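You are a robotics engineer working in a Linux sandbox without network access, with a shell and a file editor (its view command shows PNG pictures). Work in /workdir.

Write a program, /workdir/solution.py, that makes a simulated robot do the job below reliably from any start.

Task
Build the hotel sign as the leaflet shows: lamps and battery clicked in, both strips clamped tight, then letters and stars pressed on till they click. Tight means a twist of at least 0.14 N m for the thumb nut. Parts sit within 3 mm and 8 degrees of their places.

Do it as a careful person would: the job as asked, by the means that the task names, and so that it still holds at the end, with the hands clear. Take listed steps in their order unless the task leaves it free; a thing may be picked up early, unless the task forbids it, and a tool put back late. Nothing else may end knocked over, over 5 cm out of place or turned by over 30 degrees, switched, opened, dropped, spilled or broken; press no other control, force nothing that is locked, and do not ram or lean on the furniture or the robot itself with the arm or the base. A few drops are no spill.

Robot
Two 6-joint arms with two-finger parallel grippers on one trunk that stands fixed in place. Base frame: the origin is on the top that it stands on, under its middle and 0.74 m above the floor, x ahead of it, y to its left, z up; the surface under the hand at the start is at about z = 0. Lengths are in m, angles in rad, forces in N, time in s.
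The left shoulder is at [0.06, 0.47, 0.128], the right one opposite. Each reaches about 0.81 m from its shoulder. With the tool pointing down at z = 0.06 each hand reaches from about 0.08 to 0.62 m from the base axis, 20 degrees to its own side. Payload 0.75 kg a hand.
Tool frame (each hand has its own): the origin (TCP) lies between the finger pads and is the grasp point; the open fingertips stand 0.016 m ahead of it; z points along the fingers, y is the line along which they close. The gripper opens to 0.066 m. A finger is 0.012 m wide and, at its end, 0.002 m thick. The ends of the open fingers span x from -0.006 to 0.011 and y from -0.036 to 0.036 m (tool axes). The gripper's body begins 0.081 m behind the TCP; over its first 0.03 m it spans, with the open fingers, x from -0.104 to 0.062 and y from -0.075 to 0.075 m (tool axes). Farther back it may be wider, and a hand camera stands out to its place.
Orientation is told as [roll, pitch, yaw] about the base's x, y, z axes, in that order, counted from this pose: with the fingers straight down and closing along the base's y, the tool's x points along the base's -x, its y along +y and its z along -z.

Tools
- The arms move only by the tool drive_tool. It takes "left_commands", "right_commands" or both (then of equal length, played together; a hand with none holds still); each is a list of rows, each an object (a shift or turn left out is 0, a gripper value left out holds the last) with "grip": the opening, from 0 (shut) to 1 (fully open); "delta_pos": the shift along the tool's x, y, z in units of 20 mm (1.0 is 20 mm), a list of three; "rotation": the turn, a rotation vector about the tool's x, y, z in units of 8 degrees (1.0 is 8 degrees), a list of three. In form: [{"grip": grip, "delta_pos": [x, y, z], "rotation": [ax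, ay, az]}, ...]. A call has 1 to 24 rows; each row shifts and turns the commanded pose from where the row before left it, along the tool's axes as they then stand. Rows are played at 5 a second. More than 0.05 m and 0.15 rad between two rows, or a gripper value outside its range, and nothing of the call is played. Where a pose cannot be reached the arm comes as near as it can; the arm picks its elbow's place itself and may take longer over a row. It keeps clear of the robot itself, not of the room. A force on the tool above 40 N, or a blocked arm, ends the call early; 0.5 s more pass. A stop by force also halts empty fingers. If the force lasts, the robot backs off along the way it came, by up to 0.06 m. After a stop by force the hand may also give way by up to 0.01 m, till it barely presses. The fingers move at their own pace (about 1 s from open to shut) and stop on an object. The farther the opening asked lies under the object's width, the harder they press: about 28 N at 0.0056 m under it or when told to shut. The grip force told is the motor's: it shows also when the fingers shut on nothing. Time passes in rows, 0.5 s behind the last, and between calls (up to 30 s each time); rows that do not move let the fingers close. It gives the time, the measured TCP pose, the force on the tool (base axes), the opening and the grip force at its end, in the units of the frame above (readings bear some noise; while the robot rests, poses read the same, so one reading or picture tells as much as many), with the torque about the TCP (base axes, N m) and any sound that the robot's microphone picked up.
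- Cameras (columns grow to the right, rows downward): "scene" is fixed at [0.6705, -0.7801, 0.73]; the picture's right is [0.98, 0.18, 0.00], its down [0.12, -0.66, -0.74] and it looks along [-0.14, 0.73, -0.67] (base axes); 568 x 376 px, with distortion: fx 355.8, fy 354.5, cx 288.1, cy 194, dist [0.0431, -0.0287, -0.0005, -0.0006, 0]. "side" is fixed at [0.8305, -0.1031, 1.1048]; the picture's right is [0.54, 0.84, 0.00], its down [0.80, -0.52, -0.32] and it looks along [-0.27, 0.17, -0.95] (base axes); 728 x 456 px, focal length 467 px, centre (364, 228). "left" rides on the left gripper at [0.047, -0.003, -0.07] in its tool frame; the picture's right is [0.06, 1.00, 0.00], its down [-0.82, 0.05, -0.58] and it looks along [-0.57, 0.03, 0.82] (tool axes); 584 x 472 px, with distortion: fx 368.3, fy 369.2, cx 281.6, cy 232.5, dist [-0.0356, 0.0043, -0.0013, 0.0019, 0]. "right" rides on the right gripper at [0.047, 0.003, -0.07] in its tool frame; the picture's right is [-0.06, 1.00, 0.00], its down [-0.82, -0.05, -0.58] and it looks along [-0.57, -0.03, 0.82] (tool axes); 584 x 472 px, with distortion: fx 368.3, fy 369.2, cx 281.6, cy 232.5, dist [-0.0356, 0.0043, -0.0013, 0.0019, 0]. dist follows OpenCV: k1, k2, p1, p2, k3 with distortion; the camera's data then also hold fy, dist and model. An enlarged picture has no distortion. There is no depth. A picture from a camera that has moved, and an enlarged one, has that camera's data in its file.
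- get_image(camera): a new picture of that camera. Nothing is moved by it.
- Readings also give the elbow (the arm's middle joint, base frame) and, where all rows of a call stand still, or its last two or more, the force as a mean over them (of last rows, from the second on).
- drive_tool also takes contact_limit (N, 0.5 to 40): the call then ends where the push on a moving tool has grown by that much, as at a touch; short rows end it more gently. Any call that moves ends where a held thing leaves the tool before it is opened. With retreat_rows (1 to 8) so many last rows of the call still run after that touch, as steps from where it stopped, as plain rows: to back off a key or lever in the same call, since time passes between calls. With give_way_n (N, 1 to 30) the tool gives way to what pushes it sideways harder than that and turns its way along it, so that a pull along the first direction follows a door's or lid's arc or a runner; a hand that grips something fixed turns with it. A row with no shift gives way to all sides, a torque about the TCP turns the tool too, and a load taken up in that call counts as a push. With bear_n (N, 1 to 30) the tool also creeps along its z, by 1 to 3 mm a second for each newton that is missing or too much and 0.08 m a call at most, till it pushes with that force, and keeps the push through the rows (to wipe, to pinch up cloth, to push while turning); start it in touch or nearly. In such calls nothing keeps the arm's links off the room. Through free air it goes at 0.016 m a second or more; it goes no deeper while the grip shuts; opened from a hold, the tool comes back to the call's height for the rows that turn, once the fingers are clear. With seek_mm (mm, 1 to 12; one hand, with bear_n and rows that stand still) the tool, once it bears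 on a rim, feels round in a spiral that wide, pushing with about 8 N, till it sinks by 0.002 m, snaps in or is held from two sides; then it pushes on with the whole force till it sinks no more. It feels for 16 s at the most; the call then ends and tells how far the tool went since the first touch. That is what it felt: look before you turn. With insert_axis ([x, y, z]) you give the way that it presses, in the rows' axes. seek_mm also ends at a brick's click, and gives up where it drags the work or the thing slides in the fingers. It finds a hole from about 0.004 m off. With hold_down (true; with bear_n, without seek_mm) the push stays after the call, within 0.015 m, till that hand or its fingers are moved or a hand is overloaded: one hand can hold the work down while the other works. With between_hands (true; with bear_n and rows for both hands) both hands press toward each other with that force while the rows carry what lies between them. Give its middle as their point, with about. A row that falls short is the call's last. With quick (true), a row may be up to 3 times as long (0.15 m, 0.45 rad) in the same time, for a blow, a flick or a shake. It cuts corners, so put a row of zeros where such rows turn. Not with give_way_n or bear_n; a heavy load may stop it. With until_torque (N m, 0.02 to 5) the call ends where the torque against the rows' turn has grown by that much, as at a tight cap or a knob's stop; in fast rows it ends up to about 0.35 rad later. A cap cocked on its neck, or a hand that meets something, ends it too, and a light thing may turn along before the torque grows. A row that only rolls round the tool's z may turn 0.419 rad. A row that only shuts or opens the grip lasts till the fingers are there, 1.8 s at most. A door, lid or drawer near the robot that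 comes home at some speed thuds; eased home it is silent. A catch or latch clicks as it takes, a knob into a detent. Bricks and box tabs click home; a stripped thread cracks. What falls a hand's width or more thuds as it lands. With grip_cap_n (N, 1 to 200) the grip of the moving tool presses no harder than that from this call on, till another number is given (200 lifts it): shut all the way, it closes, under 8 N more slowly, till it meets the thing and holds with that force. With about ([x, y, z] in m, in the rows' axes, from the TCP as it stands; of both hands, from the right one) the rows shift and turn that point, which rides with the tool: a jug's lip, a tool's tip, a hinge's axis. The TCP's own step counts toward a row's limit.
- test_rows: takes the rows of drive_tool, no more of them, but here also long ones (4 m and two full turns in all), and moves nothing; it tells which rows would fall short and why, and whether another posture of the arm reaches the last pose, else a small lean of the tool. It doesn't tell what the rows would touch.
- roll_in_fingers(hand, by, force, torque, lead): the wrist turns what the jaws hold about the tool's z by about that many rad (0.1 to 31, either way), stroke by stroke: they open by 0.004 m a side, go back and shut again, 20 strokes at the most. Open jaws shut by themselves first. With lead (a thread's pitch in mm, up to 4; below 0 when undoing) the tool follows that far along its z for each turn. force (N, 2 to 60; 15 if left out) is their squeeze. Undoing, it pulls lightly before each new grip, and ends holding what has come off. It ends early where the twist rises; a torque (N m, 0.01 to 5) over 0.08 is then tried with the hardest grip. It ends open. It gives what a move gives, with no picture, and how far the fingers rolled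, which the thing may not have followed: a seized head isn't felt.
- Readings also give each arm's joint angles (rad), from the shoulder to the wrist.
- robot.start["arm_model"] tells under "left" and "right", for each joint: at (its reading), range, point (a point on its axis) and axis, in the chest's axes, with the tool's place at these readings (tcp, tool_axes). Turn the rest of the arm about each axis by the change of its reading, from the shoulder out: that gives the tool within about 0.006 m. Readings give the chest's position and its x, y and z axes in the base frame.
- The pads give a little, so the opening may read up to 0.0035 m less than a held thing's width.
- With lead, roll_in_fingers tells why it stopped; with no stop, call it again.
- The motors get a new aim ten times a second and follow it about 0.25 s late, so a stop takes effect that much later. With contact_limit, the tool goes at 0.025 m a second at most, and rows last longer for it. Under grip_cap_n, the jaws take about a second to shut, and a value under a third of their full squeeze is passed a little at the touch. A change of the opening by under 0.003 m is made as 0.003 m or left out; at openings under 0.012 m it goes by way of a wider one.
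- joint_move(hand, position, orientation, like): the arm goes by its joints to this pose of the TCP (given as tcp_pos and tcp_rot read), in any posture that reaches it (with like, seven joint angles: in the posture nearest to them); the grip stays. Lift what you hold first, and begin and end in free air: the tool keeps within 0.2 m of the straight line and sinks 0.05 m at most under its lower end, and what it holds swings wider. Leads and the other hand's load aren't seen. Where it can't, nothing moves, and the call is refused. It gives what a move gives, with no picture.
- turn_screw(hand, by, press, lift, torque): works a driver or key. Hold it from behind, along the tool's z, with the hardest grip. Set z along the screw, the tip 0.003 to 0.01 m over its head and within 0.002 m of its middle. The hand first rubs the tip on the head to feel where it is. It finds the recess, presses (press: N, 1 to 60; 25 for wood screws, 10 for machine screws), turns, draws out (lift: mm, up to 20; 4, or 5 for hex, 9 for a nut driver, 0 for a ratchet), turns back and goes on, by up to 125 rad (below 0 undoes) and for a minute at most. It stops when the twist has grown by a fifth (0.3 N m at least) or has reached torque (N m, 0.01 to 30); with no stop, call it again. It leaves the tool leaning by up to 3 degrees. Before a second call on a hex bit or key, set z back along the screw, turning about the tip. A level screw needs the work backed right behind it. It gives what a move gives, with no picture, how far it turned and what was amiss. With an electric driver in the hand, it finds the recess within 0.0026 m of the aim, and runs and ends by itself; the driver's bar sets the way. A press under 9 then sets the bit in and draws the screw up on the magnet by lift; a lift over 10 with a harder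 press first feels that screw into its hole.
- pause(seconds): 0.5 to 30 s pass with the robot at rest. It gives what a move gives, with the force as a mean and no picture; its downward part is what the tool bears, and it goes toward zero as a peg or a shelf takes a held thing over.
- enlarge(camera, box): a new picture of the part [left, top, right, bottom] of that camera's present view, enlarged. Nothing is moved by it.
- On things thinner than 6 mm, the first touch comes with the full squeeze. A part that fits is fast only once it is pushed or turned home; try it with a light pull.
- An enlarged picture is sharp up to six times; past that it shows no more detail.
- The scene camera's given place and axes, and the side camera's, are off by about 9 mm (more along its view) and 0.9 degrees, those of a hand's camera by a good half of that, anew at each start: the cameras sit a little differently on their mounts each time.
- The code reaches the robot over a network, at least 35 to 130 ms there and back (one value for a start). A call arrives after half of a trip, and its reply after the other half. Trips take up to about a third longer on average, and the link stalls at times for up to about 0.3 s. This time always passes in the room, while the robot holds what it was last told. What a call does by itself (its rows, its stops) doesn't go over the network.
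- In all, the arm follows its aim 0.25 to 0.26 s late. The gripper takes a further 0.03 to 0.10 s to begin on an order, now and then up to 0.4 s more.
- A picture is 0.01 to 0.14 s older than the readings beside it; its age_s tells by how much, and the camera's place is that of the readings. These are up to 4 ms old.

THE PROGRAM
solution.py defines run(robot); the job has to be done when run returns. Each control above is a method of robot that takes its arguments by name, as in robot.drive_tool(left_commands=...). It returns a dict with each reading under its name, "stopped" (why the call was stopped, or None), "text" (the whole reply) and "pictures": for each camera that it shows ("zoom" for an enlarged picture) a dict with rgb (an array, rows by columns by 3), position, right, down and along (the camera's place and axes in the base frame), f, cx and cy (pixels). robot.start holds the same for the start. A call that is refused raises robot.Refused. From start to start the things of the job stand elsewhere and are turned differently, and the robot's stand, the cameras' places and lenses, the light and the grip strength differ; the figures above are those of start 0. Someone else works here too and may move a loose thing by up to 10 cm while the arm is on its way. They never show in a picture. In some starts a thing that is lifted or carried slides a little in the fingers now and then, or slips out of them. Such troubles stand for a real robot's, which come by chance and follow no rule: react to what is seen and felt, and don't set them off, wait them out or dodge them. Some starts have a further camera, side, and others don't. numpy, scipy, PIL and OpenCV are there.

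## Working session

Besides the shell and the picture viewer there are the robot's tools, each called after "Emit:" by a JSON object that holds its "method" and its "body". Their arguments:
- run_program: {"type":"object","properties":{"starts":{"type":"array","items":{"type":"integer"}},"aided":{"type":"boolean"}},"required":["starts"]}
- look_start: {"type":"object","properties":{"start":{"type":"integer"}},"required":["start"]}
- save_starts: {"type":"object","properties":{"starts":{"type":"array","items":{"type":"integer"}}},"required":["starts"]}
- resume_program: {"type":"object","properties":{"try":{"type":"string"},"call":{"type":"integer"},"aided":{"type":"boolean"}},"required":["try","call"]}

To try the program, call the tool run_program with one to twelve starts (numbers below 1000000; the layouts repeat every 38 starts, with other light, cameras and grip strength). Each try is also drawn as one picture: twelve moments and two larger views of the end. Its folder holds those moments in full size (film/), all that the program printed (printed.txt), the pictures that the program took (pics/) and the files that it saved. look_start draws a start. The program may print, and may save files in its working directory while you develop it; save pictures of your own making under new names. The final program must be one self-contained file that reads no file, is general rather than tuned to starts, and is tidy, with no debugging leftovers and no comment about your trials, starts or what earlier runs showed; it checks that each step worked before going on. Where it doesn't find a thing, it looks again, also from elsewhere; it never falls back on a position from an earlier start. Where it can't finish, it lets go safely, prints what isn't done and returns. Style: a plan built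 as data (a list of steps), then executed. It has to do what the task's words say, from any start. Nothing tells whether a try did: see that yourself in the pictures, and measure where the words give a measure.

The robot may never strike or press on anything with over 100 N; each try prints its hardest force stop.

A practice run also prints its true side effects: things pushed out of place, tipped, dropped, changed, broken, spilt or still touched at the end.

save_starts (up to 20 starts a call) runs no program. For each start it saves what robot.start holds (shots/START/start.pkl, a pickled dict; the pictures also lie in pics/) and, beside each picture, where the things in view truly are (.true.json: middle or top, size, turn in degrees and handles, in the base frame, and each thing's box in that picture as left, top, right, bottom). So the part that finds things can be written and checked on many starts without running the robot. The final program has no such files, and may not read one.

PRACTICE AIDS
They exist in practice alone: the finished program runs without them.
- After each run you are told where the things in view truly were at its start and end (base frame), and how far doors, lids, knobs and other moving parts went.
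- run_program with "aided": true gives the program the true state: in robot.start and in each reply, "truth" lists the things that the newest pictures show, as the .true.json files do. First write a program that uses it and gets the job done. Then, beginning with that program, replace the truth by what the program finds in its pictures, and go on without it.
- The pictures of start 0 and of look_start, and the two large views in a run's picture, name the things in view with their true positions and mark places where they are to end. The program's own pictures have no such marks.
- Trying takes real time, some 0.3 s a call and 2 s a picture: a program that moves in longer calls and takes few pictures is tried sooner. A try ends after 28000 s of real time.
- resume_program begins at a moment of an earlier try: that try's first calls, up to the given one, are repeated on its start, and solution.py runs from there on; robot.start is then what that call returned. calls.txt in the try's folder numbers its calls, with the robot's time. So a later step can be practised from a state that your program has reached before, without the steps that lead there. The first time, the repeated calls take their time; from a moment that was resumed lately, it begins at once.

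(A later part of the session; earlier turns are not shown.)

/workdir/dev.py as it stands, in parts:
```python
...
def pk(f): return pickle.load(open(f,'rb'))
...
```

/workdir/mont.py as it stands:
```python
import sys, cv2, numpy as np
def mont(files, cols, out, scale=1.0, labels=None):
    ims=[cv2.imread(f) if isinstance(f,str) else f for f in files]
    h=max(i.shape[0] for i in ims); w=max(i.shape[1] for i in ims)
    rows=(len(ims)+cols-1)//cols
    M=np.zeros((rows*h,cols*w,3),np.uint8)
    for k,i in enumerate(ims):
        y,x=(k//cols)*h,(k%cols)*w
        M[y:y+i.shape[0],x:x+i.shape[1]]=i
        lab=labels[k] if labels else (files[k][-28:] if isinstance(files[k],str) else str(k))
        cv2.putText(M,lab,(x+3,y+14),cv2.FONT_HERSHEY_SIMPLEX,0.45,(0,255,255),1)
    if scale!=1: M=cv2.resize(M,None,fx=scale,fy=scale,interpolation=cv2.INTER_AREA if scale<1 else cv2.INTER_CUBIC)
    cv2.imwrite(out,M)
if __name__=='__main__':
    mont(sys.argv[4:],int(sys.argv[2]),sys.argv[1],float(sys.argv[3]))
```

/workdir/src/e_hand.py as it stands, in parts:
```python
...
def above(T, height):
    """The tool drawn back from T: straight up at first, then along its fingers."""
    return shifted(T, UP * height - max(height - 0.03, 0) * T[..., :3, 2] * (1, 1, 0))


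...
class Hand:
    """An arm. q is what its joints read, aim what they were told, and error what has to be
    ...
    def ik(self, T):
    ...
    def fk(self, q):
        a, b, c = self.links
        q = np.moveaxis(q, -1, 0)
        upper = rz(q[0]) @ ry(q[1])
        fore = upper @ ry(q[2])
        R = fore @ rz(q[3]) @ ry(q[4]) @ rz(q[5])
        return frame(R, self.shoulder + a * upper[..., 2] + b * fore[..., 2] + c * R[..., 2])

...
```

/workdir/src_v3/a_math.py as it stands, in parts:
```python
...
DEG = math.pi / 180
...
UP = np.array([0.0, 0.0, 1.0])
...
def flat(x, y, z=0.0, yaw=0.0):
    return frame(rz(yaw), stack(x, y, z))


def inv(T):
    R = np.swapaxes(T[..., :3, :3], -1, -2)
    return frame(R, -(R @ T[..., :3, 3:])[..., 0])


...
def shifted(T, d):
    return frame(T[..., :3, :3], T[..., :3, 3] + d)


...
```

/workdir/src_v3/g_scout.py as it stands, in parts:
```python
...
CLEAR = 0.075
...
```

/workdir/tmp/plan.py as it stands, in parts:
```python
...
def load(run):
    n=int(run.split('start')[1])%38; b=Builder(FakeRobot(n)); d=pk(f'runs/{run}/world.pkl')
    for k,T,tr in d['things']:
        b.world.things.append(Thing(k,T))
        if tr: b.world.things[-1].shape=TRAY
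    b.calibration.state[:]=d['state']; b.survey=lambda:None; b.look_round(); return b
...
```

```bash
cd /workdir && cat src/i_build.py src/j_run.py
```

```text
# ---------------------------------------------------------------- handling the parts

# How far above its seat a part first meets its pegs (mm), and how far below that it is surely on them.
ENTRY = {"lamp": (8, 4), "battery": (8, 4), "letter strip": (13, 7), "star strip": (13, 7), "bar": (20, 7),
         "nut": (12, 6), "star": (7, 4), **dict.fromkeys(OUTLINES, (7, 4))}
FEELING = np.array([(0, 0), (0, 0), (0.8, 0), (-0.8, 0), (0, 0.8), (0, -0.8)]) * MM
PAD = frame(p=UP * 3.5 * MM - TIP)
STILL = spread((0.5, 0.3, 0.5), (0.5, 1, 0.5))
SLID = spread((3, 1.2, 3), (2, 7, 2.5))
NEAR = spread((1.5, 1.5, 1.5), (0.5, 0.5, 0.6))
LIGHT_GRIP, FULL_GRIP, TIGHT = 7, 200, 0.26


def apart(A, B):
    """How far the ends of the case lie from each other in these two poses."""
    ends = np.array([(-END, 0, 0), (END, 0, 0)]) * MM
    return np.linalg.norm(apply(A, ends) - apply(B, ends), axis=1).max()


class Builder(Planner):
    """The skills. Each checks its result and raises Trouble if that isn't as it should be."""

    def __init__(self, robot):
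        super().__init__(robot)
        self.scene = np.zeros(3)

    # seeing from near by

    def see_thing(self, hand, thing):
        fit = self.world.settle(hand.look(), thing.kind, thing.pose, spread((4, 4, 2.5), (0.5, 0.5, 2)))
        if fit.support < 0.55 or fit.share < 0.2:
            self.world.things.remove(thing)
            raise Trouble(f"the {thing.kind} isn't where it was")
        before, thing.pose = thing.pose, fit.pose
        return offset(before, fit.pose)

    def check_load(self, hand):
        if hand.width < hand.held - 3 * MM:
            raise Trouble(f"the {hand.load.kind} has slipped out of the fingers")

    def see_load(self, hand, doubt=STILL):
        """Find how the part lies in the fingers; gives the picture with that part blanked out."""
        self.check_load(hand)
        view, load = hand.look(), hand.load
        fit = view.track(load.shape, hand.pose @ hand.hold, carry(doubt, PAD @ hand.hold))
        if fit.support < max(0.55, hand.support - 0.1):
            slid = view.track(load.shape, hand.pose @ hand.hold, carry(doubt + 2 * SLID, PAD @ hand.hold), 5)
            fit = slid if slid.support > fit.support + 0.08 else fit
        if fit.support < 0.4:
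            raise Trouble(f"the {load.kind} can't be made out in the fingers")
        hand.hold, hand.support, load.pose = inv(hand.pose) @ fit.pose, fit.support, fit.pose
        view.hide(load.hull(view))
        return view

    def see_seat(self, hand, view, kind, seat, anew=False):
        """The frame of a seat, from the case and, for what goes on a strip, from that strip."""
        case = self.see_case(hand, view, NEAR * (4 if anew else 1), anew=anew)
        if case is None:
            raise Trouble("the case can't be made out")
        base = "star strip" if kind == "star" else "letter strip" if kind in OUTLINES else None
        if base:
            for other, place in self.world.built:
                if place[2, 3] > (RIM + 2) * MM:
                    view.hide(Thing(other, case @ place).hull(view))
            place = dict(self.world.built)[base]
            fit = view.fit(SHAPES[base], case @ place, spread((0.7, 0.7, 0.3), (0.1, 0.1, 0.2)), (4, 3, 2))
            case = fit.pose @ flat(0, -np.sign(place[1, 3]) * ROW * MM, -RIM * MM)
        return case @ seat

    def sight(self, hand, seat, anew=False):
        return self.see_seat(hand, self.see_load(hand), hand.load.kind, seat, anew)

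    # taking and putting down

    def come_down(self, hand, T, opening):
        if hand.glide(T, grip=opening, step=0.015)["stopped"]:
            raise Trouble("the fingers met something on their way down")
        miss = apply(T, TIP) - hand.tip
        if norm(miss) > 1.3 * MM:
            hand.inch(hand.tip, miss)

    def pick(self, thing, seat):
        """Take a thing in the way that suits its seat best, and give the hand that has it."""
        self.scene = thing.middle
        for _ in range(4):
            hand, T, opening = self.route(thing, seat)
            if not hand:
                raise OutOfReach(f"no way is seen to bring the {thing.kind} to its place")
            grip = inv(thing.pose) @ T
            self.travel(hand, above(T, CLEAR))
            hand.spread()
            change = self.see_thing(hand, thing)
            if norm(change[:3]) < 8 * MM and norm(change[3:]) < 6 * DEG:
                break
        hand.glide(above(thing.pose @ grip, 0.028))
        T, before = thing.pose @ grip, thing.middle
        change = self.see_thing(hand, thing)
        if norm(change[:3]) > 12 * MM or norm(change[3:]) > 30 * DEG:
            raise Trouble(f"the {thing.kind} lies otherwise than it seemed to")
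        T = thing.pose @ grip if norm(change[3:]) < 5 * DEG else shifted(T, thing.middle - before)
        if opening < hand.width - 0.01:
            hand.grip(opening)
        self.come_down(hand, T, opening)
        hand.load, hand.hold, hand.support = thing, inv(hand.pose) @ thing.pose, 0.0
        hand.grip(0, grip_cap_n=FULL_GRIP)
        hand.held = max(hand.width, 8 * MM)
        self.check_load(hand)
        self.rise(hand, 0.11 if thing.kind in RAILED[:2] else CLEAR)
        askew = not np.isfinite(firmness(thing.kind, grip[None])[0])
        self.see_load(hand, SLID + askew * spread(1, (8, 4, 15)))
        return hand

    def let_go(self, hand):
        """Open the fingers as far as there is room for, and draw the hand back."""
        thing, hand.load = hand.load, None
        openings = np.minimum(hand.width + np.array([16, 12, 8, 5]) * MM, OPEN)
        over, _ = self.world.relief(thing).gaps(hand, np.tile(above(hand.pose, 2 * MM), (4, 1, 1)), openings)
        hand.grip(openings[np.argmax(np.r_[over[1][:3] >= 0, True])])
        if thing:
            thing.pose = hand.pose @ hand.hold
        self.rise(hand)

    def put(self, hand, pose):
        thing, T = hand.load, pose @ inv(hand.hold)
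        self.travel(hand, above(T, CLEAR))
        self.check_load(hand)
        self.scene = pose[:3, 3]
        hand.glide(above(T, 0.03), above(T, 0.01))
        hand.glide(above(T, -MM), step=0.004)
        self.let_go(hand)
        thing.pose = level(thing.pose, self.world.floor(thing.kind, level(thing.pose)))

    def fetch(self, kind, seat):
        """Get a part of this kind into a hand that can set it in; gives that hand and the seat as
        turned to suit it. On the way the part may be put down and taken anew."""
        if not self.world.of(kind):
            self.hunt(kind, self.home(kind), 40)
        if not self.world.of(kind):
            raise Trouble(f"no {kind} is to be found")
        thing = min(self.world.of(kind), key=lambda t: (t.misses, min(ease.grip(t.middle) for ease in self.ease.values())))
        thing.misses += 1
        for _ in range(4):
            hand = self.pick(thing, self.case.pose @ seat)
            _, _, pose, turn = self.onward(hand, thing, inv(hand.hold)[None], np.array([hand.width]), np.zeros(1),
                                           self.case.pose @ seat, 1.0)
            if turn is not None:
                return hand, seat @ turn
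            if pose is None:
                raise Trouble(f"the {kind} lies badly in the fingers")
            self.put(hand, pose)
        raise OutOfReach(f"the {kind} doesn't get into a hand that reaches its place")

    # setting in

    def heights(self, thing, target):
        """How far the lowest and the highest corner of a part's underside are over its seat."""
        x, y = every(*np.array([thing.shape.low, thing.shape.high]).T * 0.7)
        z = apply(inv(target) @ thing.pose, stack(x, y, 0.0))[:, 2]
        return z.min(), z.max()

    def aim(self, hand, seat, target, height, aside):
        """Bring the part square over its seat, its lowest corner at this height."""
        thing = hand.load
        for _ in range(5):
            thing.pose = hand.pose @ hand.hold
            miss = apply(target, np.r_[aside, 0]) - thing.pose[:3, 3]
            miss[2] = height - self.heights(thing, target)[0]
            turn = -yaw_of(inv(target) @ thing.pose) * (thing.kind != "nut")
            if norm(miss[:2]) + abs(turn) * norm(thing.shape.high) * 0.7 < 0.8 * MM and abs(miss[2]) < 2.5 * MM:
                break
            hand.inch(thing.pose[:3, 3], miss, turn)
            target = self.sight(hand, seat)
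        return target, miss, turn

    def lower(self, hand, seat, target, height):
        """Lower the part straight toward this height over its seat; gives the seat's frame as seen then."""
        thing = hand.load
        thing.pose = hand.pose @ hand.hold
        miss = target[:3, 3] - thing.pose[:3, 3]
        hand.inch(thing.pose[:3, 3], np.r_[miss[:2], height - self.heights(thing, target)[1]])
        return self.sight(hand, seat)

    def enter(self, hand, seat, finish):
        """Thread the held part onto its pegs, then let finish bring it home; try again where either fails."""
        thing = hand.load
        top, depth = np.array(ENTRY[thing.kind]) * MM
        self.travel(hand, above(self.case.pose @ seat @ inv(hand.hold), CLEAR))
        self.scene = apply(self.case.pose, seat[:3, 3])
        target = self.sight(hand, seat, anew=True)
        for attempt, aside in enumerate(FEELING):
            if attempt == 0 or tilt_of(inv(target) @ thing.pose) > 3 * DEG or np.ptp(self.heights(thing, target)) > 4 * MM:
                for height in (top + 0.02, top + 0.006):
                    if not np.isfinite(firmness(thing.kind, inv(hand.hold)[None], 3)[0]):
                        raise Trouble(f"the {thing.kind} has slid in the fingers")
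                    T = above(target @ inv(hand.hold), height)
                    if not np.isfinite(hand.strain(T)):
                        raise Trouble(f"the place of the {thing.kind} is no longer within reach")
                    hand.glide(T, step=0.015)
                    target = self.sight(hand, seat)
            target, _, _ = self.aim(hand, seat, target, top + 0.0035, aside)
            target = self.lower(hand, seat, shifted(target, target[:3, :2] @ aside), top - depth)
            if finish(hand, seat, target):
                return
            target = self.lower(hand, seat, self.sight(hand, seat), top + 0.005)
        raise Trouble(f"the {thing.kind} doesn't go on")

    def press_home(self, hand, seat, target):
        thing, extra = hand.load, np.zeros(3)
        for force in (13, 20, 26, 32, 37, 44):
            if "snap" not in hand.heard and not hand.reply["stopped"]:
                hand.bear(hand.tip, UP * force + extra)
                extra += 0.6 * (UP * force - hand.force)
        hand.bear(hand.tip, UP * 4)
        return "snap" in hand.heard and self.heights(thing, self.sight(hand, seat))[1] < 4 * MM

    def sink(self, hand, seat, target):
        thing = hand.load
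        if self.heights(thing, target)[1] > (ENTRY[thing.kind][0] - 3) * MM:
            return False
        if thing.kind != "nut":
            hand.glide(above(target @ inv(hand.hold), MM), step=0.005)
        return True

    def keep(self, thing, seat):
        self.world.things.remove(thing)
        self.expected[thing.kind] -= 1
        self.world.build(self.world.built + [(thing.kind, seat)])

    # the steps

    def click(self, kind, seat):
        hand, seat = self.fetch(kind, seat)
        thing, hand.heard = hand.load, ""
        self.enter(hand, seat, self.press_home)
        self.let_go(hand)
        self.keep(thing, seat)

    def lay(self, kind, seat):
        hand, seat = self.fetch(kind, seat)
        thing = hand.load
        self.enter(hand, seat, self.sink)
        self.let_go(hand)
        hand.spread()
        view, loose = hand.look(), spread((1, 1, 3), (1, 1, 0.5))
        fit = view.track(thing.shape, self.case.pose @ above(seat, 5 * MM * (kind == "nut")), NEAR + loose)
        thing.pose = fit.pose
        view.hide(thing.hull(view))
        camera, target = view.camera, self.see_seat(hand, view, kind, seat)
        thing.pose = view.camera @ inv(camera) @ fit.pose
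        off = inv(target) @ thing.pose
        if fit.support < 0.5 or norm(off[:2, 3]) > 2.5 * MM or self.heights(thing, target)[1] > (9 if kind == "nut" else 2.5) * MM:
            raise Trouble(f"the {kind} hasn't come down on its seat")
        self.keep(thing, seat @ (flat(0, 0, off[2, 3]) if kind == "nut" else level(off, 0)))

    def over_nut(self, hand, seat, q):
        """Set the open fingers round a nut, the tool's axis on the stud; gives the nut's height over its seat."""
        view, (_, last) = hand.look(), self.world.built[-1]
        nut = Thing("nut", self.case.pose @ last)
        fit = view.track(nut.shape, nut.pose, NEAR + spread((0.5, 0.5, 1.5), 0))
        nut.pose = fit.pose
        view.hide(nut.hull(view))
        camera, target = view.camera, self.see_seat(hand, view, "nut", seat)
        height = (inv(target) @ view.camera @ inv(camera) @ fit.pose)[2, 3]
        self.world.build(self.world.built[:-1] + [("nut", above(seat, height))])
        return target, height

    def tighten(self, kind, seat):
        relief = self.world.relief()
        hand = min(self.hands, key=lambda h: self.spindle(h, self.case.pose @ seat, relief)[1])
        q, cost = self.spindle(hand, self.case.pose @ seat, relief)
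        if not np.isfinite(cost):
            raise OutOfReach("no hand can turn the nut where it is")
        self.scene = apply(self.case.pose, seat[:3, 3])
        first, last = q[[0, -1], 5] - hand.error[5]
        self.travel(hand, above(hand.fk(q[0]), 0.06))
        hand.spread()
        turned = hand.fk(q[0])[:3, :3]
        for height in (0.025, 0):
            target, _ = self.over_nut(hand, seat, q)
            hand.glide(frame(turned, target[:3, 3] + UP * (TIP[2] + 4 * MM + height)), grip=32 * MM, step=0.015)
        down = False
        for _ in range(16):
            for _ in range(3):
                target, height = self.over_nut(hand, seat, q)
                point = apply(hand.pose, UP * TIP[2])
                miss = target[:3, 3] + UP * 4 * MM - point
                if norm(miss * (1, 1, 0.5)) < 1.0 * MM:
                    break
                hand.inch(point, miss)
            if down and self.twist(hand, last):
                self.let_go(hand)
                self.world.build(self.world.built[:-1] + [("nut", seat)])
                return
            if not down:
                hand.grip(0, grip_cap_n=LIGHT_GRIP)
                hand.roll(last)
                down = hand.aim[5] - hand.q[5] > 0.01 or height < 0.8 * MM
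            hand.roll(hand.q[5])
            hand.grip(32 * MM, grip_cap_n=FULL_GRIP)
            hand.roll(first)
        raise Trouble("the nut doesn't come tight")

    def twist(self, hand, last):
        """Turn the nut with the full grip till it is tight or the wrist is at its end."""
        hand.grip(0, grip_cap_n=FULL_GRIP)
        for _ in range(40):
            hand.roll(hand.q[5] + 1.3 * TIGHT / STIFFNESS[5])
            if (hand.aim[5] - hand.q[5]) * STIFFNESS[5] > TIGHT:
                hand.roll(hand.q[5])
                return True
        return False

    def bring(self, jobs, *later, urgency=0.0):
        """Drag the case to where the hands reach the places of these parts with ease."""
        for _ in range(8):
            drag, urgency = self.case_drag(jobs, list(later), urgency), 0.0
            if not drag:
                return
            self.drag(*drag)

    def drag(self, hand, hold, width, path):
        start, opening = self.case.pose, min(width + 12 * MM, OPEN)
        self.scene = start[:3, 3]
        self.travel(hand, above(start @ hold, CLEAR))
        hand.spread()
        case = self.see_seat(hand, hand.look(), "case", np.eye(4), anew=True)
        if apart(start, case) > 0.015:
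            return
        hand.glide(above(case @ hold, 0.028), grip=opening)
        self.come_down(hand, self.see_seat(hand, hand.look(), "case", np.eye(4)) @ hold, opening)
        hold = inv(self.case.pose) @ hand.pose
        hand.grip(0, grip_cap_n=FULL_GRIP)
        for part in np.array_split(path, math.ceil(len(path) / 5)):
            if abs(hand.width - width) > 5 * MM or hand.reply["stopped"]:
                break
            hand.glide(*above(part @ hold, 1.5 * MM), step=0.016)
            self.case.pose = level(hand.pose @ inv(hold), 0)
            self.see_case(hand, hand.look(), spread((2, 2, 1), (0.3, 0.3, 4)), anew=False)
            if apart(self.case.pose, part[-1]) > 0.02:
                break
        hand.grip(min(hand.width + 12 * MM, OPEN))
        self.rise(hand)
        self.look_at_case(hand)

    def look_at_case(self, hand):
        for slant in (25, 40, 10):
            for view in self.peek(hand, self.case.pose[:3, 3], 0.25, slant * DEG):
                if self.see_case(hand, view, spread((5, 5, 1), (0.3, 0.3, 5))) is not None:
                    return
        raise Trouble("the case can't be made out")

    def clear(self):
        for hand in self.hands:
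            self.park(hand)

    # after trouble

    def set_aside(self, hand):
        """Put down what a hand holds, on a free spot if one is within reach, else where it is."""
        thing = hand.load
        if hand.width > hand.held - 3 * MM:
            self.rise(hand)
            _, _, pose, _ = self.onward(hand, thing, inv(hand.hold)[None], np.array([hand.width]), np.zeros(1), None)
            if pose is not None:
                return self.put(hand, pose)
            hand.glide(shifted(hand.pose, -UP * hand.tip[2]), step=0.004, contact_limit=12)
        else:
            self.scene = hand.tip
        self.let_go(hand)
        self.world.things.remove(thing)

    def recover(self):
        """Empty the hands and look again at the case and at the place where things went wrong."""
        for hand in self.hands:
            if hand.load:
                self.set_aside(hand)
            elif hand.tip[2] < CLEAR - 0.01:
                self.let_go(hand)
        if not self.world.of("case"):
            return
        self.look_at_case(self.nearer(self.case.middle))
        hand = self.nearer(self.scene)
        for view in self.peek(hand, self.scene * (1, 1, 0), 0.28):
            self.world.check(view)
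            self.find_all([view], anywhere=True)
        for kind in self.expected:
            if kind not in FURNITURE:
                self.hunt(kind, self.scene, 6)


# ---------------------------------------------------------------- the plan

Step = namedtuple("Step", "title skill arguments")


def make_plan():
    def places(kind, z, *xys):
        return [(kind, flat(x * MM, y * MM, z * MM)) for x, y in xys]

    lamps, battery = places("lamp", BED, *LAMP_PLACES), places("battery", BED, BATTERY_PLACE)
    strips = places("letter strip", RIM, (0, -ROW)) + places("star strip", RIM, (0, ROW))
    bars = places("bar", RIM + STRIP, (-END, 0), (END, 0))
    nuts = places("nut", RIM + STRIP + BAR, (-END, 0), (END, 0))
    letters = [job for letter, x in LETTER_X.items() for job in places(letter, RIM + STRIP, (x, -ROW))]
    stars = places("star", RIM + STRIP, *((x, ROW) for x in STAR_X))
    return [
        Step("look round", Builder.look_round, ()),
        Step("set the case within reach", Builder.bring, (lamps, battery + strips + bars + nuts, letters + stars)),
        *(Step("click in a lamp", Builder.click, job) for job in lamps),
        Step("set the case within reach", Builder.bring, (battery + strips + bars + nuts, letters + stars)),
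        *(Step("click in the battery", Builder.click, job) for job in battery),
        *(Step(f"lay on the {job[0]}", Builder.lay, job) for job in strips),
        *(Step("lay on a clamp bar", Builder.lay, job) for job in bars),
        *(step for job in nuts for step in (Step("put on a thumb nut", Builder.lay, job),
                                            Step("tighten that nut", Builder.tighten, job))),
        Step("set the case within reach", Builder.bring, (letters + stars,)),
        *(Step(f"press on the {job[0]}", Builder.click, job) for job in letters + stars),
        Step("take the hands away", Builder.clear, ()),
    ]


def perform(builder, step, tries=6):
    """Do a step, with a fresh look and a new try after each trouble; tells whether it got done."""
    trouble = None
    for _ in range(tries):
        try:
            if trouble:
                builder.recover()
            if isinstance(trouble, OutOfReach):
                builder.bring([step.arguments] * 3, urgency=5.0)
            step.skill(builder, *step.arguments)
            return True
        except (Trouble, builder.robot.Refused) as error:
            trouble = error
            print(f"{step.title}: {error}")
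    return False


def run(robot):
    builder, plan = Builder(robot), make_plan()
    for k, step in enumerate(plan):
        if not perform(builder, step):
            print("Not done:", "; ".join(s.title for s in plan[k:-1]))
            perform(builder, Step("let go", Builder.recover, ()), 2)
            perform(builder, plan[-1], 2)
            return
    print("The sign is built.")
```

```bash
cd /workdir && cat exp/dbg.py mk.sh dev.py tmp/ed.py; cat tmp/plan.py
```

```text
import time, pickle, resource
_LOG=open('log.txt','w',buffering=1)
np.set_printoptions(precision=1,suppress=True,linewidth=220)
def log(*a): print(*a,file=_LOG)
def six(d): return np.r_[d[:3]/MM,d[3:]/DEG]
def p4(T): return np.r_[T[:3,3]/MM,yaw_of(T)/DEG,tilt_of(T)/DEG]
def ints(a): return np.round(a).astype(int)
def lean_of(T): return round(math.acos(np.clip(-T[2,2],-1,1))/DEG*(1 if T[2,0]>=0 else -1))
_CALLS=[0]; _DEPTH=[0]
def _note(s,tag,r,q0):
    n=s.name
    extra=[(k,v) for k,v in r.items() if not k.startswith(('left','right','chest','time','text','stopped','pictures','truth','stops so'))]
    log('    ',n[0],tag,'#%d'%_CALLS[0],'t',r['time'],'tip',s.tip*1000,'dq',ints((s.q-q0)*1000),'lag',ints((s.aim-s.q)*1000),'F',s.force,'Mz',r[n+'_moment'][2],'w %.1f'%(s.width*1000),r[n+'_gripper_force'],r['stopped'] or '',extra or '')
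def _wrap(name):
    f=getattr(Hand,name)
    def g(s,*a,**k):
        q0=s.q; _DEPTH[0]+=1
        try: r=f(s,*a,**k)
        finally: _DEPTH[0]-=1
        if not _DEPTH[0]: _note(s,name,s.reply,q0)
        return r
    setattr(Hand,name,g)
for _n in ('jump','play','glide','inch','bear','roll','grip'): _wrap(_n)
_N=[0]; _LAST=[]
def shot(v,items,tag,keep=False):
    im=np.clip(v.rgb,0,255).astype(np.uint8)[:,:,::-1].copy()
    free=v.free; v.free=getattr(v,'free0',free)
    _N[0]+=1
    pickle.dump(dict(png=cv2.imencode('.png',im)[1],f=v.f,c=v.c,free=cv2.imencode('.png',v.free)[1],camera=v.camera,poses=[T for _,T in items],built=_B[0].world.built if _B else []),open(f'v{_N[0]:03d}_{tag}.pkl','wb'))
    for shape,T in items:
        _,uv,n,col,w,J=v.edges(shape,T)
        if not len(uv): continue
        gap,clear=v.match(uv,n,col,2)
        for p,g,c in zip(uv,gap,clear):
            x,y=p.round().astype(int)
            cv2.rectangle(im,(x,y),(x,y),(0,255,0) if abs(g)<1 and c>0.4 else (255,0,255),-1)
    v.free=free
    cv2.imwrite(f'v{_N[0]:03d}_{tag}.jpg',im,[1,90]); return 'v%03d'%_N[0]
def dump(sc,name='world.pkl'):
    pickle.dump(dict(things=[(t.kind,t.pose,t.shape is TRAY) for t in sc.world.things],state=sc.calibration.state),open(name,'wb'))
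def after(cls,name):
    def deco(h):
        f=getattr(cls,name)
        def g(s,*a,**k):
            try: r=f(s,*a,**k)
            except Trouble as e:
                if not hasattr(e,'seen'):
                    e.seen=1; log('!!! TROUBLE in',name,e,shot(_LAST[0],[(t.shape,t.pose) for t in _B[0].world.things],'trouble') if _LAST else '')
                raise
            h(s,r,*a,**k); return r
        setattr(cls,name,g)
    return deco
_B=[]; _FIT=[]
@after(Hand,'look')
def _(s,v): _LAST[:]=[v]; v.free0=v.free.copy()
@after(View,'track')
def _(s,f,*a,**k): _FIT[:]=[f]
@after(World,'settle')
def _(s,f,*a,**k): _FIT[:]=[f]
@after(World,'find')
def _(s,out,views,wanted,*a,**k):
    if any(n>0 for n in wanted.values()): log('  find',{k:n for k,n in wanted.items() if n>0},' | '.join('%s %.2f/%.2f %s'%(o.kind,o.fit.support,o.fit.share,ints(p4(o.pose))) for o in out))
@after(Scout,'find_all')
def _(s,r,views,**k): log('  shots',*[shot(v,[(t.shape,t.pose) for t in s.world.things],'survey') for v in views])
_CS=['']
@after(Scout,'see_case')
def _(s,T,h,v,*a,**k):
    _CS[0]='case %.2f %s'%(_FIT[0].support,None if T is None else p4(T))
    if T is None or not h.load and k.get('anew',True): log('  ',_CS[0],'err',h.error/DEG,shot(v,[(s.case.shape,s.case.pose if T is None else T)],'case'))
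@after(Scout,'survey')
def _(s,r): dump(s)
@after(Planner,'route')
def _(s,r,thing,seat): log('  route',thing.kind,ints(p4(thing.pose)),r[0] and (r[0].name,'lean',lean_of(r[1]),'open',round(r[2]*1000),'tip',ints(apply(inv(thing.pose)@r[1],TIP)*1000).tolist(),'elbow %.2f'%r[0].ik(r[1])[2]))
@after(Planner,'onward')
def _(s,r,hand,thing,holds,*a):
    if len(holds)==1: log('  onward %.1f'%r[0],r[2] is not None and (ints(p4(r[2])).tolist(),'SEAT' if r[3] is not None else 'REST','lean',lean_of(r[2]@holds[0]),'elbow %.2f'%hand.ik(r[2]@holds[0])[2]),'tip',apply(holds[0],TIP)*1000,'firm',firmness(thing.kind,holds))
@after(Planner,'case_grip')
def _(s,r,path): log('  DRAG',ints(p4(s.case.pose)),'->',ints(p4(path[-1])),r[0] and (r[0].name,ints(apply(r[1],TIP)*1000).tolist(),lean_of(r[1]),r[3],len(path)))
@after(Builder,'see_thing')
def _(s,r,hand,thing): log('  thing %.2f'%_FIT[0].support,p4(thing.pose),'change',six(r),shot(_LAST[0],[(thing.shape,thing.pose)],'thing'))
@after(Builder,'see_load')
def _(s,v,hand,doubt=None):
    if doubt is not None: log('  load %.2f'%hand.support,'K',hand.hold[:3,3]*1000,shot(v,[(hand.load.shape,hand.load.pose)],'load'))
@after(Builder,'sight')
def _(s,T,hand,seat,anew=False):
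    P=hand.pose@hand.hold
    log('  sight %.2f rel'%hand.support,six(offset(T,P)),'K',hand.hold[:3,3]*1000,_CS[0],shot(_LAST[0],[(hand.load.shape,P),(s.case.shape,T@inv(seat))],'sight'))
@after(Builder,'over_nut')
def _(s,r,hand,*a): log('  nut height %.1f'%(r[1]*1000),'miss',(r[0][:3,3]+UP*4*MM-apply(hand.pose,UP*TIP[2]))*1000,_CS[0],shot(_LAST[0],[(s.case.shape,r[0]@inv(a[0]))],'nut'))
@after(Builder,'keep')
def _(s,r,thing,seat): log('  KEPT',thing.kind,p4(seat),shot(_LAST[0],[(s.case.shape,s.case.pose)],'kept'))
for _n in ('pick','put','fetch','enter','click','lay','tighten','bring','recover'): after(Builder,_n)(lambda *a,**k:None)
class _Counted:
    def __init__(s,r): s.r=r; s.start=r.start; s.Refused=r.Refused
    def __getattr__(s,n):
        f=getattr(s.r,n)
        def g(*a,**k):
            try: out=f(*a,**k)
            except s.Refused as e: log('!!! REFUSED',n,e); raise
            _CALLS[0]+=1; return out
        return g
def _save(b,k):
    r=b.robot; rel=b.world.reliefs; b.world.reliefs={}; b.robot=None
    for h in b.hands: h.robot=None
    st=dict(things=[(t.kind,t.pose,t.shape is TRAY,t.misses) for t in b.world.things],built=b.world.built,expected=b.expected,cal=(b.calibration.state,b.calibration.doubt,[b.calibration.last[h] for h in b.hands]),
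        hands=[{k:v for k,v in h.__dict__.items() if k not in('reply','error')} for h in b.hands],step=k,calls=_CALLS[0])
    pickle.dump(st,open(f'step{k:02d}.pkl','wb')); b.robot=r; b.world.reliefs=rel
    for h in b.hands: h.robot=r
def _restore(robot,f):
    st=pickle.load(open(f,'rb')); b=Builder.__new__(Builder); b.robot=robot; b.world=World(); b.scene=np.zeros(3); b.expected=st['expected']
    for k,T,tr,m in st['things']:
        t=Thing(k,T); t.misses=m; b.world.things.append(t)
        if tr: t.shape=TRAY
    b.world.build(st['built']); hs=[]
    for d in st['hands']:
        h=Hand.__new__(Hand); h.__dict__.update(d); h.robot=robot; h.reply=dict(stopped=None); hs.append(h)
    b.hands=b.left,b.right=tuple(hs); c=b.calibration=Calibration(b.hands); c.state[:]=st['cal'][0]; c.doubt=st['cal'][1]; c.known=True; c.last=dict(zip(hs,st['cal'][2]))
    _CALLS[0]=st['calls']; return b,st['step']
RESUME=None; STOP=99; TRIES=3
def run(robot):
    robot=_Counted(robot); plan=make_plan()
    b,k0=_restore(robot,RESUME) if RESUME else (Builder(robot),0)
    _B[:]=[b]
    for k,step in list(enumerate(plan))[k0:STOP]:
        if k: _save(b,k)
        log('STEP',k,step.title,'call',_CALLS[0],'t',max(h.reply.get('time',0) for h in b.hands),'cpu %.0f MB %.0f'%(time.process_time(),resource.getrusage(resource.RUSAGE_SELF).ru_maxrss/1024))
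        if not perform(b,step,TRIES): print('FAILED at',k,step.title); log('FAILED'); return
    log('DONE'); print('DONE')
#!/bin/bash
cd /workdir; cat src/[a-m]_*.py exp/dbg.py "$@" > solution.py; python3 -m py_compile solution.py
import pickle, glob, sys, time, json
_ns=globals()
for _f in sorted(glob.glob('/workdir/src/[a-m]_*.py')): exec(compile(open(_f).read(),_f,'exec'),_ns)
from mont import mont
def draw(v,items,scale=2,crop=None):
    im=cv2.resize(np.clip(v.rgb,0,255).astype(np.uint8)[:,:,::-1],None,fx=scale,fy=scale,interpolation=cv2.INTER_CUBIC)
    m=cv2.resize(v.free,None,fx=scale,fy=scale,interpolation=cv2.INTER_NEAREST)
    cs,_=cv2.findContours(m,cv2.RETR_LIST,cv2.CHAIN_APPROX_SIMPLE); cv2.drawContours(im,cs,-1,(255,120,0),1)
    for shape,T in items:
        _,uv,n,col,w,J=v.edges(shape,T)
        if not len(uv): continue
        gap,clear=v.match(uv,n,col,2)
        for p,g,c in zip(uv,gap,clear):
            x,y=((p+0.5)*scale-0.5).round().astype(int)
            cv2.rectangle(im,(x,y),(x+(scale>1),y+(scale>1)),(0,255,0) if abs(g)<1 and c>0.4 else (255,0,255),-1)
    if crop is not None:
        x,y,r=[int(k*scale) for k in crop]; im=cv2.copyMakeBorder(im,r,r,r,r,0); x=np.clip(x,0,im.shape[1]-2*r); y=np.clip(y,0,im.shape[0]-2*r); im=im[y:y+2*r,x:x+2*r].copy()
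    return im
def rectify(v,T,z,xr,yr,res,grid=10):
    xs=np.arange(xr[0],xr[1],res); ys=np.arange(yr[1],yr[0],-res); X,Y=np.meshgrid(xs,ys)
    uv=v.pixels(np.stack([X,Y,0*X+z],-1)*MM,T).astype(np.float32)
    im=np.clip(cv2.remap(v.rgb,uv,None,cv2.INTER_CUBIC),0,255).astype(np.uint8)[:,:,::-1].copy()
    if grid:
      for x in np.arange(np.ceil(xr[0]/grid)*grid,xr[1],grid):
        for y in np.arange(np.ceil(yr[0]/grid)*grid,yr[1],grid):
            cv2.drawMarker(im,(int(round((x-xr[0])/res)),int(round((yr[1]-y)/res))),(0,200,0) if abs(x)>1e-6 and abs(y)>1e-6 else (255,0,255),cv2.MARKER_CROSS,5,1)
    return im
def pk(f): return pickle.load(open(f,'rb'))
np.set_printoptions(precision=2,suppress=True,linewidth=160)
def six(d): return np.r_[d[:3]/MM,d[3:]/DEG]
def loadv(f):
    d=pk(f); v=View.__new__(View); v.rgb=(cv2.imdecode(d['png'],1)[:,:,::-1]+0.5 if 'png' in d else d['rgb']).astype(np.float32); v.f,v.c,v.free,v.camera=d['f'],d['c'],cv2.imdecode(d['free'],0) if 'png' in d else d['free'],d['camera']; v.built=d.get('built'); v.size=np.array(v.rgb.shape[1::-1]); v.plans={}; return v,d['poses']
class FakeRobot:
    def __init__(s,n): s.start=pk(f'/workdir/shots/{n}/start.pkl')
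def sub(f,old,new,n=1):
    f='/workdir/src/'+f if '/' not in f else f
    s=open(f).read(); assert s.count(old)>=1,(f,old); open(f,'w').write(s.replace(old,new) if n==0 else s.replace(old,new,n))
def between(f,a,b,new):
    f='/workdir/src/'+f if '/' not in f else f
    s=open(f).read(); i=s.index(a); j=s.index(b,i) if b else len(s); open(f,'w').write(s[:i]+new+s[j:])
from dev import *
import resource
def load(run):
    n=int(run.split('start')[1])%38; b=Builder(FakeRobot(n)); d=pk(f'runs/{run}/world.pkl')
    for k,T,tr in d['things']:
        b.world.things.append(Thing(k,T))
        if tr: b.world.things[-1].shape=TRAY
    b.calibration.state[:]=d['state']; b.survey=lambda:None; b.look_round(); return b
def p3(T): return np.round(np.r_[T[:2,3]*1000,yaw_of(T)/DEG]).astype(int).tolist()
def lean(T): return round(math.acos(np.clip(-T[2,2],-1,1))/DEG*(1 if T[2,0]>=0 else -1))
def dry(b,trail):
    out=[]
    def drag(hand,hold,width,path):
        b.case.pose=path[-1]; out.append(f'-{hand.name[0]} w{width*1000:.0f} x{apply(hold,TIP)[0]*1000:.0f} l{lean(hold)} n{len(path)}-> {p3(b.case.pose)}')
    b.drag=drag
    for st in make_plan()[1:-1]:
        t=time.process_time()
        if st.skill is Builder.bring:
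            out.append(f'\n  BRING {p3(b.case.pose)}'); trail.append(b.case.pose); b.bring(*st.arguments); out.append('(%.0fs)\n   '%(time.process_time()-t))
        elif st.skill is Builder.tighten:
            c=[b.spindle(h,b.case.pose@st.arguments[1],b.world.relief()) for h in b.hands]; k=int(np.argmin([x[1] for x in c])); out.append('spin %s%d/%.1f;'%('lr'[k],len(c[k][0]),c[k][1]))
        else:
            kind,seat=st.arguments
            if not b.world.of(kind): out.append(f'no {kind};'); continue
            th=min(b.world.of(kind),key=lambda t:min(e.grip(t.middle) for e in b.ease.values())); msg=kind.replace(' strip','S')
            for _ in range(4):
                hand,T,op=b.route(th,b.case.pose@seat)
                if not hand: msg+=' NOWAY'; break
                hold=inv(th.pose)@T
                c,_,pose,turn=b.onward(hand,th,hold[None],np.array([min(holds_of(GRIPS[kind])[1],key=lambda x:abs(x+0.012-op))]),np.zeros(1),b.case.pose@seat,1.0)
                msg+=f' {hand.name[0]}{lean(T)}'
                if pose is None: msg+=' STUCK'; break
                if turn is not None: msg+='=%.1f'%c+('/e%.2f'%hand.ik(pose@hold)[2] if hand.ik(pose@hold)[2]<0.45 else ''); break
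                th.pose=level(pose,b.world.floor(kind,pose)); msg+='>'
            b.keep(th,seat); out.append(msg+(' (%.0fs)'%(time.process_time()-t) if time.process_time()-t>8 else '')+';')
    trail.append(b.case.pose)
    return ' '.join(out)
def sketch(b):
    im=np.full((330,520,3),255,np.uint8)
    f=lambda P:np.round(np.c_[(0.65-P[:,1])*400,(0.82-P[:,0])*400]).astype(np.int32)
    for t in b.world.things:
        cv2.polylines(im,[cv2.convexHull(f(apply(t.pose,t.shape.point)))],True,(0,0,0) if t.kind!='leaflet' else (0,140,255))
    for h in b.hands: cv2.circle(im,tuple(f(h.shoulder[None])[0].tolist()),int(0.58*400),(200,200,200))
    return im,f
if __name__=='__main__':
    ims=[]
    for run in sys.argv[1:]:
        t=time.process_time(); b=load(run); t1=time.process_time()-t; im,f=sketch(b); trail=[]
        print(run,'load %.0f'%t1,dry(b,trail),'\n  cpu %.0f MB %.0f'%(time.process_time()-t,resource.getrusage(resource.RUSAGE_SELF).ru_maxrss/1024),flush=True)
        for T,c in zip(trail[1:],((0,0,255),(0,180,0),(255,0,0))):
            cv2.polylines(im,[cv2.convexHull(f(apply(T,OUTLINE)))],True,c); cv2.circle(im,tuple(f(apply(T,[(0.12,-0.035,0)]))[0].tolist()),3,c,-1)
        cv2.putText(im,run,(5,20),0,0.6,(0,0,0)); cv2.imwrite(f'tmp/plan_{run}.png',im)
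```

```bash
cd /workdir && ls runs | tail -12; grep -n "REFUSED\|TROUBLE\|STEP" runs/019_start37/log.txt | head -40; awk '/STEP 8/{f=1} f' runs/019_start37/log.txt | cut -c1-260 | head -60
```

```text
018_start19
018_start2
018_start22
018_start24
018_start27
018_start3
018_start31
018_start9
019_start27
019_start3
019_start37
020_start37
1:STEP 0 look round call 0 t 0.0 cpu 1 MB 113
54:STEP 1 set the case within reach call 48 t 57.2 cpu 20 MB 193
68:STEP 2 click in a lamp call 61 t 76.7 cpu 24 MB 195
103:STEP 3 click in a lamp call 92 t 108.5 cpu 26 MB 195
144:STEP 4 click in a lamp call 129 t 140.4 cpu 29 MB 195
183:STEP 5 click in a lamp call 164 t 171.4 cpu 32 MB 195
222:STEP 6 set the case within reach call 198 t 202.5 cpu 34 MB 195
291:STEP 7 click in the battery call 267 t 304.7 cpu 55 MB 199
327:STEP 8 lay on the letter strip call 299 t 336.9 cpu 58 MB 199
339:!!! REFUSED joint_move it found no way there; nothing moved
340:!!! REFUSED drive_tool row 1 steps farther than a row can; nothing moved
342:!!! REFUSED drive_tool row 1 steps farther than a row can; nothing moved
361:!!! REFUSED joint_move it found no way there; nothing moved
362:!!! REFUSED drive_tool row 1 steps farther than a row can; nothing moved
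STEP 8 lay on the letter strip call 299 t 336.9 cpu 58 MB 199
  route letter strip [ 533 -293   15 -180    0] ('right', 'lean', 15, 'open', 65, 'tip', [-1, 0, 1], 'elbow 1.41')
     r jump #300 t 338.7 tip [ 522.3 -292.2   85.2] dq [-376 -394  639   24 -281 -412] lag [ -2 -45   6  -2  -8  -2] F [10.9  5.8  1.2] Mz -0.03 w 66.0 0.2  
  thing 0.94 [ 536.4 -296.4   14.8 -179.     0.2] change [-3.9  3.1 -0.5  0.   0.3  0.8] v101
     r glide #302 t 340.0 tip [ 537.4 -294.8   43.8] dq [ -19   82   19   -3 -117  -24] lag [ -5  -6  13  -2 -16  -3] F [1.9 1.2 3.7] Mz -0.01 w 66.0 0.1  
  thing 0.98 [ 536.1 -296.3   14.1 -178.9    0.3] change [ 0.3 -0.1 -0.8  0.2 -0.2  0. ] v102
     r glide #304 t 341.1 tip [ 536.8 -294.4   17.9] dq [  0  35  38  -4 -77  12] lag [ -4   0   7  -8 -11   4] F [1.3 1.2 4.1] Mz -0.03 w 66.0 0.1  
     r inch #305 t 342.1 tip [ 537.4 -296.8   15.6] dq [  0   0  11 -17 -16  12] lag [  0 -26   7  -2 -10   0] F [7.1 2.1 1.1] Mz -0.02 w 66.0 0.0  
     r grip #306 t 343.8 tip [ 536.6 -295.5   14.3] dq [ 2  0  5  2 -7 -3] lag [ -2 -26   2  -4  -3   3] F [6.2 2.2 0.4] Mz -0.06 w 49.2 32.5  
     r glide #307 t 345.4 tip [ 517.2 -297.4  112.3] dq [  14 -180  -66   17  248  -17] lag [  3 -43 -15   3  -2  -7] F [-0.4 -0.1 -6.2] Mz 0.01 w 49.2 32.5  
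  load 0.94 K [ 3.3 -0.  15.2] v103
  onward inf ([439, -7, 22, -93, 0], 'SEAT', 'lean', 15, 'elbow 0.79') tip [-0.7  0.  -0.1] firm [0.]
!!! REFUSED joint_move it found no way there; nothing moved
!!! REFUSED drive_tool row 1 steps farther than a row can; nothing moved
  onward inf False tip [-0.7  0.  -0.1] firm [0.]
!!! REFUSED drive_tool row 1 steps farther than a row can; nothing moved
  onward inf False tip [-0.7  0.  -0.1] firm [0.]
     r glide #309 t 351.5 tip [ 519.5 -295.   215.7] dq [   0  -35 -295   19  316  -41] lag [  0 -24  -4   0   0   0] F [-4.3 -1.7 -3.4] Mz 0.03 w 49.2 32.6 stopped in row 7 (right hand): the force on the tool changed by as much as was asked; the commanded pos
     r grip #310 t 352.9 tip [ 519.4 -294.6  215.7] dq [0 0 0 2 0 0] lag [  0 -24  -4  -2   0   0] F [1.8 0.7 1.3] Mz -0.04 w 65.0 0.1  [('heard', 'thud')]
     r jump #311 t 354.3 tip [454.  -23.3 162.8] dq [ 599  196   28 -475 -454  597] lag [  4  -2  -3 -10   0   4] F [2.6 1.6 4.5] Mz -0.13 w 65.0 0.1  
   case 0.82 [473.8  -8.9   0.  -93.7   0.2] err [ 1.1 -0.1  0.6 -2.4 -2.1  1.9] v104
     r jump #313 t 356.0 tip [ 530.2 -297.8  171.7] dq [-440  -62  -11   53  473  402] lag [ -5 -45  -4   1   7   3] F [ 6.6  4.  -1.2] Mz 0.13 w 65.0 0.1  
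  find {'letter strip': 1} letter strip 0.99/0.99 [ 518 -294   15 -180    0]
  shots v105
  route letter strip [ 518 -294   15 -180    0] ('right', 'lean', 15, 'open', 65, 'tip', [-1, 0, 1], 'elbow 1.48')
     r jump #315 t 358.4 tip [ 507.3 -293.5   85.4] dq [-140  -80  341  385 -396 -924] lag [ -4 -41   0   8  -2 -11] F [10.2  4.6 -1.1] Mz -0.01 w 65.0 0.1  
  thing 0.99 [ 517.3 -294.5   14.9 -179.7    0.1] change [ 0.4  0.6 -0.4 -0.1  0.1 -0.1] v106
     r glide #317 t 359.5 tip [ 517.2 -294.    43.6] dq [ -16   75   35    7 -122  -12] lag [-2 -2  2 -4 -7  5] F [2.  0.8 4.8] Mz -0.05 w 65.0 0.1  
  thing 0.99 [ 516.6 -294.    14.9 -179.7    0.3] change [ 0.7 -0.5  0.  -0.  -0.3  0.1] v107
     r glide #319 t 360.6 tip [ 517.4 -293.3   16.9] dq [  0  44  28  -5 -70  12] lag [-1 -2  5 -8 -8  9] F [-0.4  1.5  8.8] Mz -0.1 w 65.3 0.1  
     r grip #320 t 362.2 tip [ 519.  -294.9   16.2] dq [ -1   0   5 -12 -12   7] lag [ 0 -2  0  4  4  2] F [ 2.2  1.5 10.8] Mz 0.15 w 49.2 33.3  
     r glide #321 t 363.8 tip [ 502.  -297.2  107.3] dq [  12 -171  -65   19  237  -26] lag [  6 -47 -19   4  12   0] F [-0.2 -0.2 -7. ] Mz 0.05 w 49.2 32.8  
  load 0.95 K [ 1.9 -0.  16.8] v108
  onward 0.4 ([439, -7, 22, -94, 0], 'SEAT', 'lean', 15, 'elbow 0.76') tip [-1.8  0.   1.8] firm [0.]
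!!! REFUSED joint_move it found no way there; nothing moved
!!! REFUSED drive_tool row 1 steps farther than a row can; nothing moved
FAILED
```

```bash
cd /workdir && cat > tmp/t1.py <<'E'
from dev import *
st=pk('runs/019_start37/step08.pkl')
h=Hand.__new__(Hand); h.__dict__.update(st['hands'][1]); h.error=st['cal'][0][6:12]
print(h.q)
q=h.q+np.array([-376,-394,639,24,-281,-412])/1000+np.array([-19,82,19,-3,-117,-24])/1000+np.array([0,35,38,-4,-77,12])/1000+np.array([0,0,11,-17,-16,12])/1000+np.array([14,-180,-66,17,248,-17])/1000
print(q, h.fk(q+h.error))
strip=flat(0.5361,-0.2963,0.0141,-178.9*DEG)
T=h.fk(q+h.error)
hold=inv(T)@shifted(strip,UP*0.098-np.array([0.02,0,0]))
goal=above(flat(0.439,-0.007,0.022,-93*DEG)@inv(hold),CLEAR)
print(h.ik(goal),goal)
for t in np.linspace(0,1,11): print(h.fk(q+(h.ik(goal)-q)*t)[:3,3])
print([ (t[0],t[1][:3,3]) for t in st['things']])
E
python3 tmp/t1.py; tail -12 runs/019_start37/calls.txt | cut -c1-300; python3 - <<'E'
import pickle
s=pickle.load(open('/workdir/shots/0/start.pkl','rb'))
print(s['arm_model']['right'])
E
```

```text
[ 0.77  0.94  0.7  -0.1   1.35 -2.29]
[ 0.39  0.48  1.34 -0.08  1.1  -2.72] [[ 0.97  0.01  0.26  0.51]
 [ 0.01 -1.   -0.   -0.3 ]
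 [ 0.26  0.   -0.97  0.13]
 [ 0.    0.    0.    1.  ]]
[0.81 0.92 0.67 0.17 1.34 2.42] [[ 0.06  1.    0.02  0.44]
 [ 0.96 -0.06  0.26 -0.03]
 [ 0.26  0.   -0.97  0.11]
 [ 0.    0.    0.    1.  ]]
[ 0.5  -0.3   0.13]
[ 0.51 -0.27  0.13]
[ 0.51 -0.25  0.13]
[ 0.51 -0.22  0.13]
[ 0.5  -0.19  0.13]
[ 0.5  -0.16  0.12]
[ 0.49 -0.13  0.12]
[ 0.48 -0.1   0.12]
[ 0.47 -0.08  0.12]
[ 0.46 -0.05  0.12]
[ 0.44 -0.03  0.11]
[('case', array([ 0.47, -0.01,  0.  ])), ('leaflet', array([0.3 , 0.05, 0.01])), ('board', array([ 0.53, -0.28, -0.  ])), ('letter strip', array([ 0.53, -0.29,  0.02])), ('star strip', array([ 0.53, -0.38,  0.01])), ('bar', array([ 0.46, -0.18,  0.02])), ('bar', array([ 0.4 , -0.23,  0.01])), ('nut', array([ 0.65, -0.23,  0.01])), ('nut', array([ 0.65, -0.18,  0.01])), ('board', array([ 0.53,  0.34, -0.  ])), ('E', array([0.55, 0.22, 0.  ])), ('H', array([0.57, 0.34, 0.  ])), ('L', array([0.59, 0.29, 0.  ])), ('T', array([0.64, 0.42, 0.  ])), ('O', array([0.65, 0.23, 0.  ])), ('star', array([0.5 , 0.3 , 0.01])), ('star', array([0.58, 0.45, 0.01])), ('star', array([ 0.35,  0.48, -0.  ]))]
311 354.3 s joint_move
312 354.4 s get_image
313 356.0 s joint_move
314 356.0 s get_image
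315 358.4 s joint_move
316 358.4 s get_image
317 359.5 s drive_tool
318 359.6 s get_image
319 360.6 s drive_tool
320 362.2 s drive_tool
321 363.8 s drive_tool
322 363.9 s get_image
{'at': [0.95661, 0.57037, 0.0, 0.77667, -0.00017, 1.81078, 0.95522], 'range': [[-3.05433, 3.05433], [-1.81514, 1.22173], [0.0, 0.0], [0.03491, 3.10669], [-3.05433, 3.05433], [-1.8326, 2.19911], [-3.05433, 3.05433]], 'point': [[0.06, -0.47, -0.048], [0.06, -0.47, 0.0], [0.06, -0.47, 0.0], [0.1822, -0.2967, 0.2204], [0.2946, -0.1373, 0.2648], [0.3508, -0.0576, 0.287], [0.3499, -0.059, 0.1823]], 'axis': [[0.0, 0.0, 1.0], [-0.8172, 0.5764, 0.0], [0.0, 0.0, 0.0], [-0.8172, 0.5764, 0.0], [0.562, 0.7968, 0.222], [-0.8172, 0.5764, -0.0002], [-0.0091, -0.0133, -0.9999]], 'slides': [False, False, False, False, False, False, False], 'tcp': [0.3491, -0.0603, 0.0873], 'tool_axes': [[-1.0, -0.0005, 0.0083], [-0.0006, 0.9999, -0.0133], [-0.0083, -0.0133, -0.9999]]}
```

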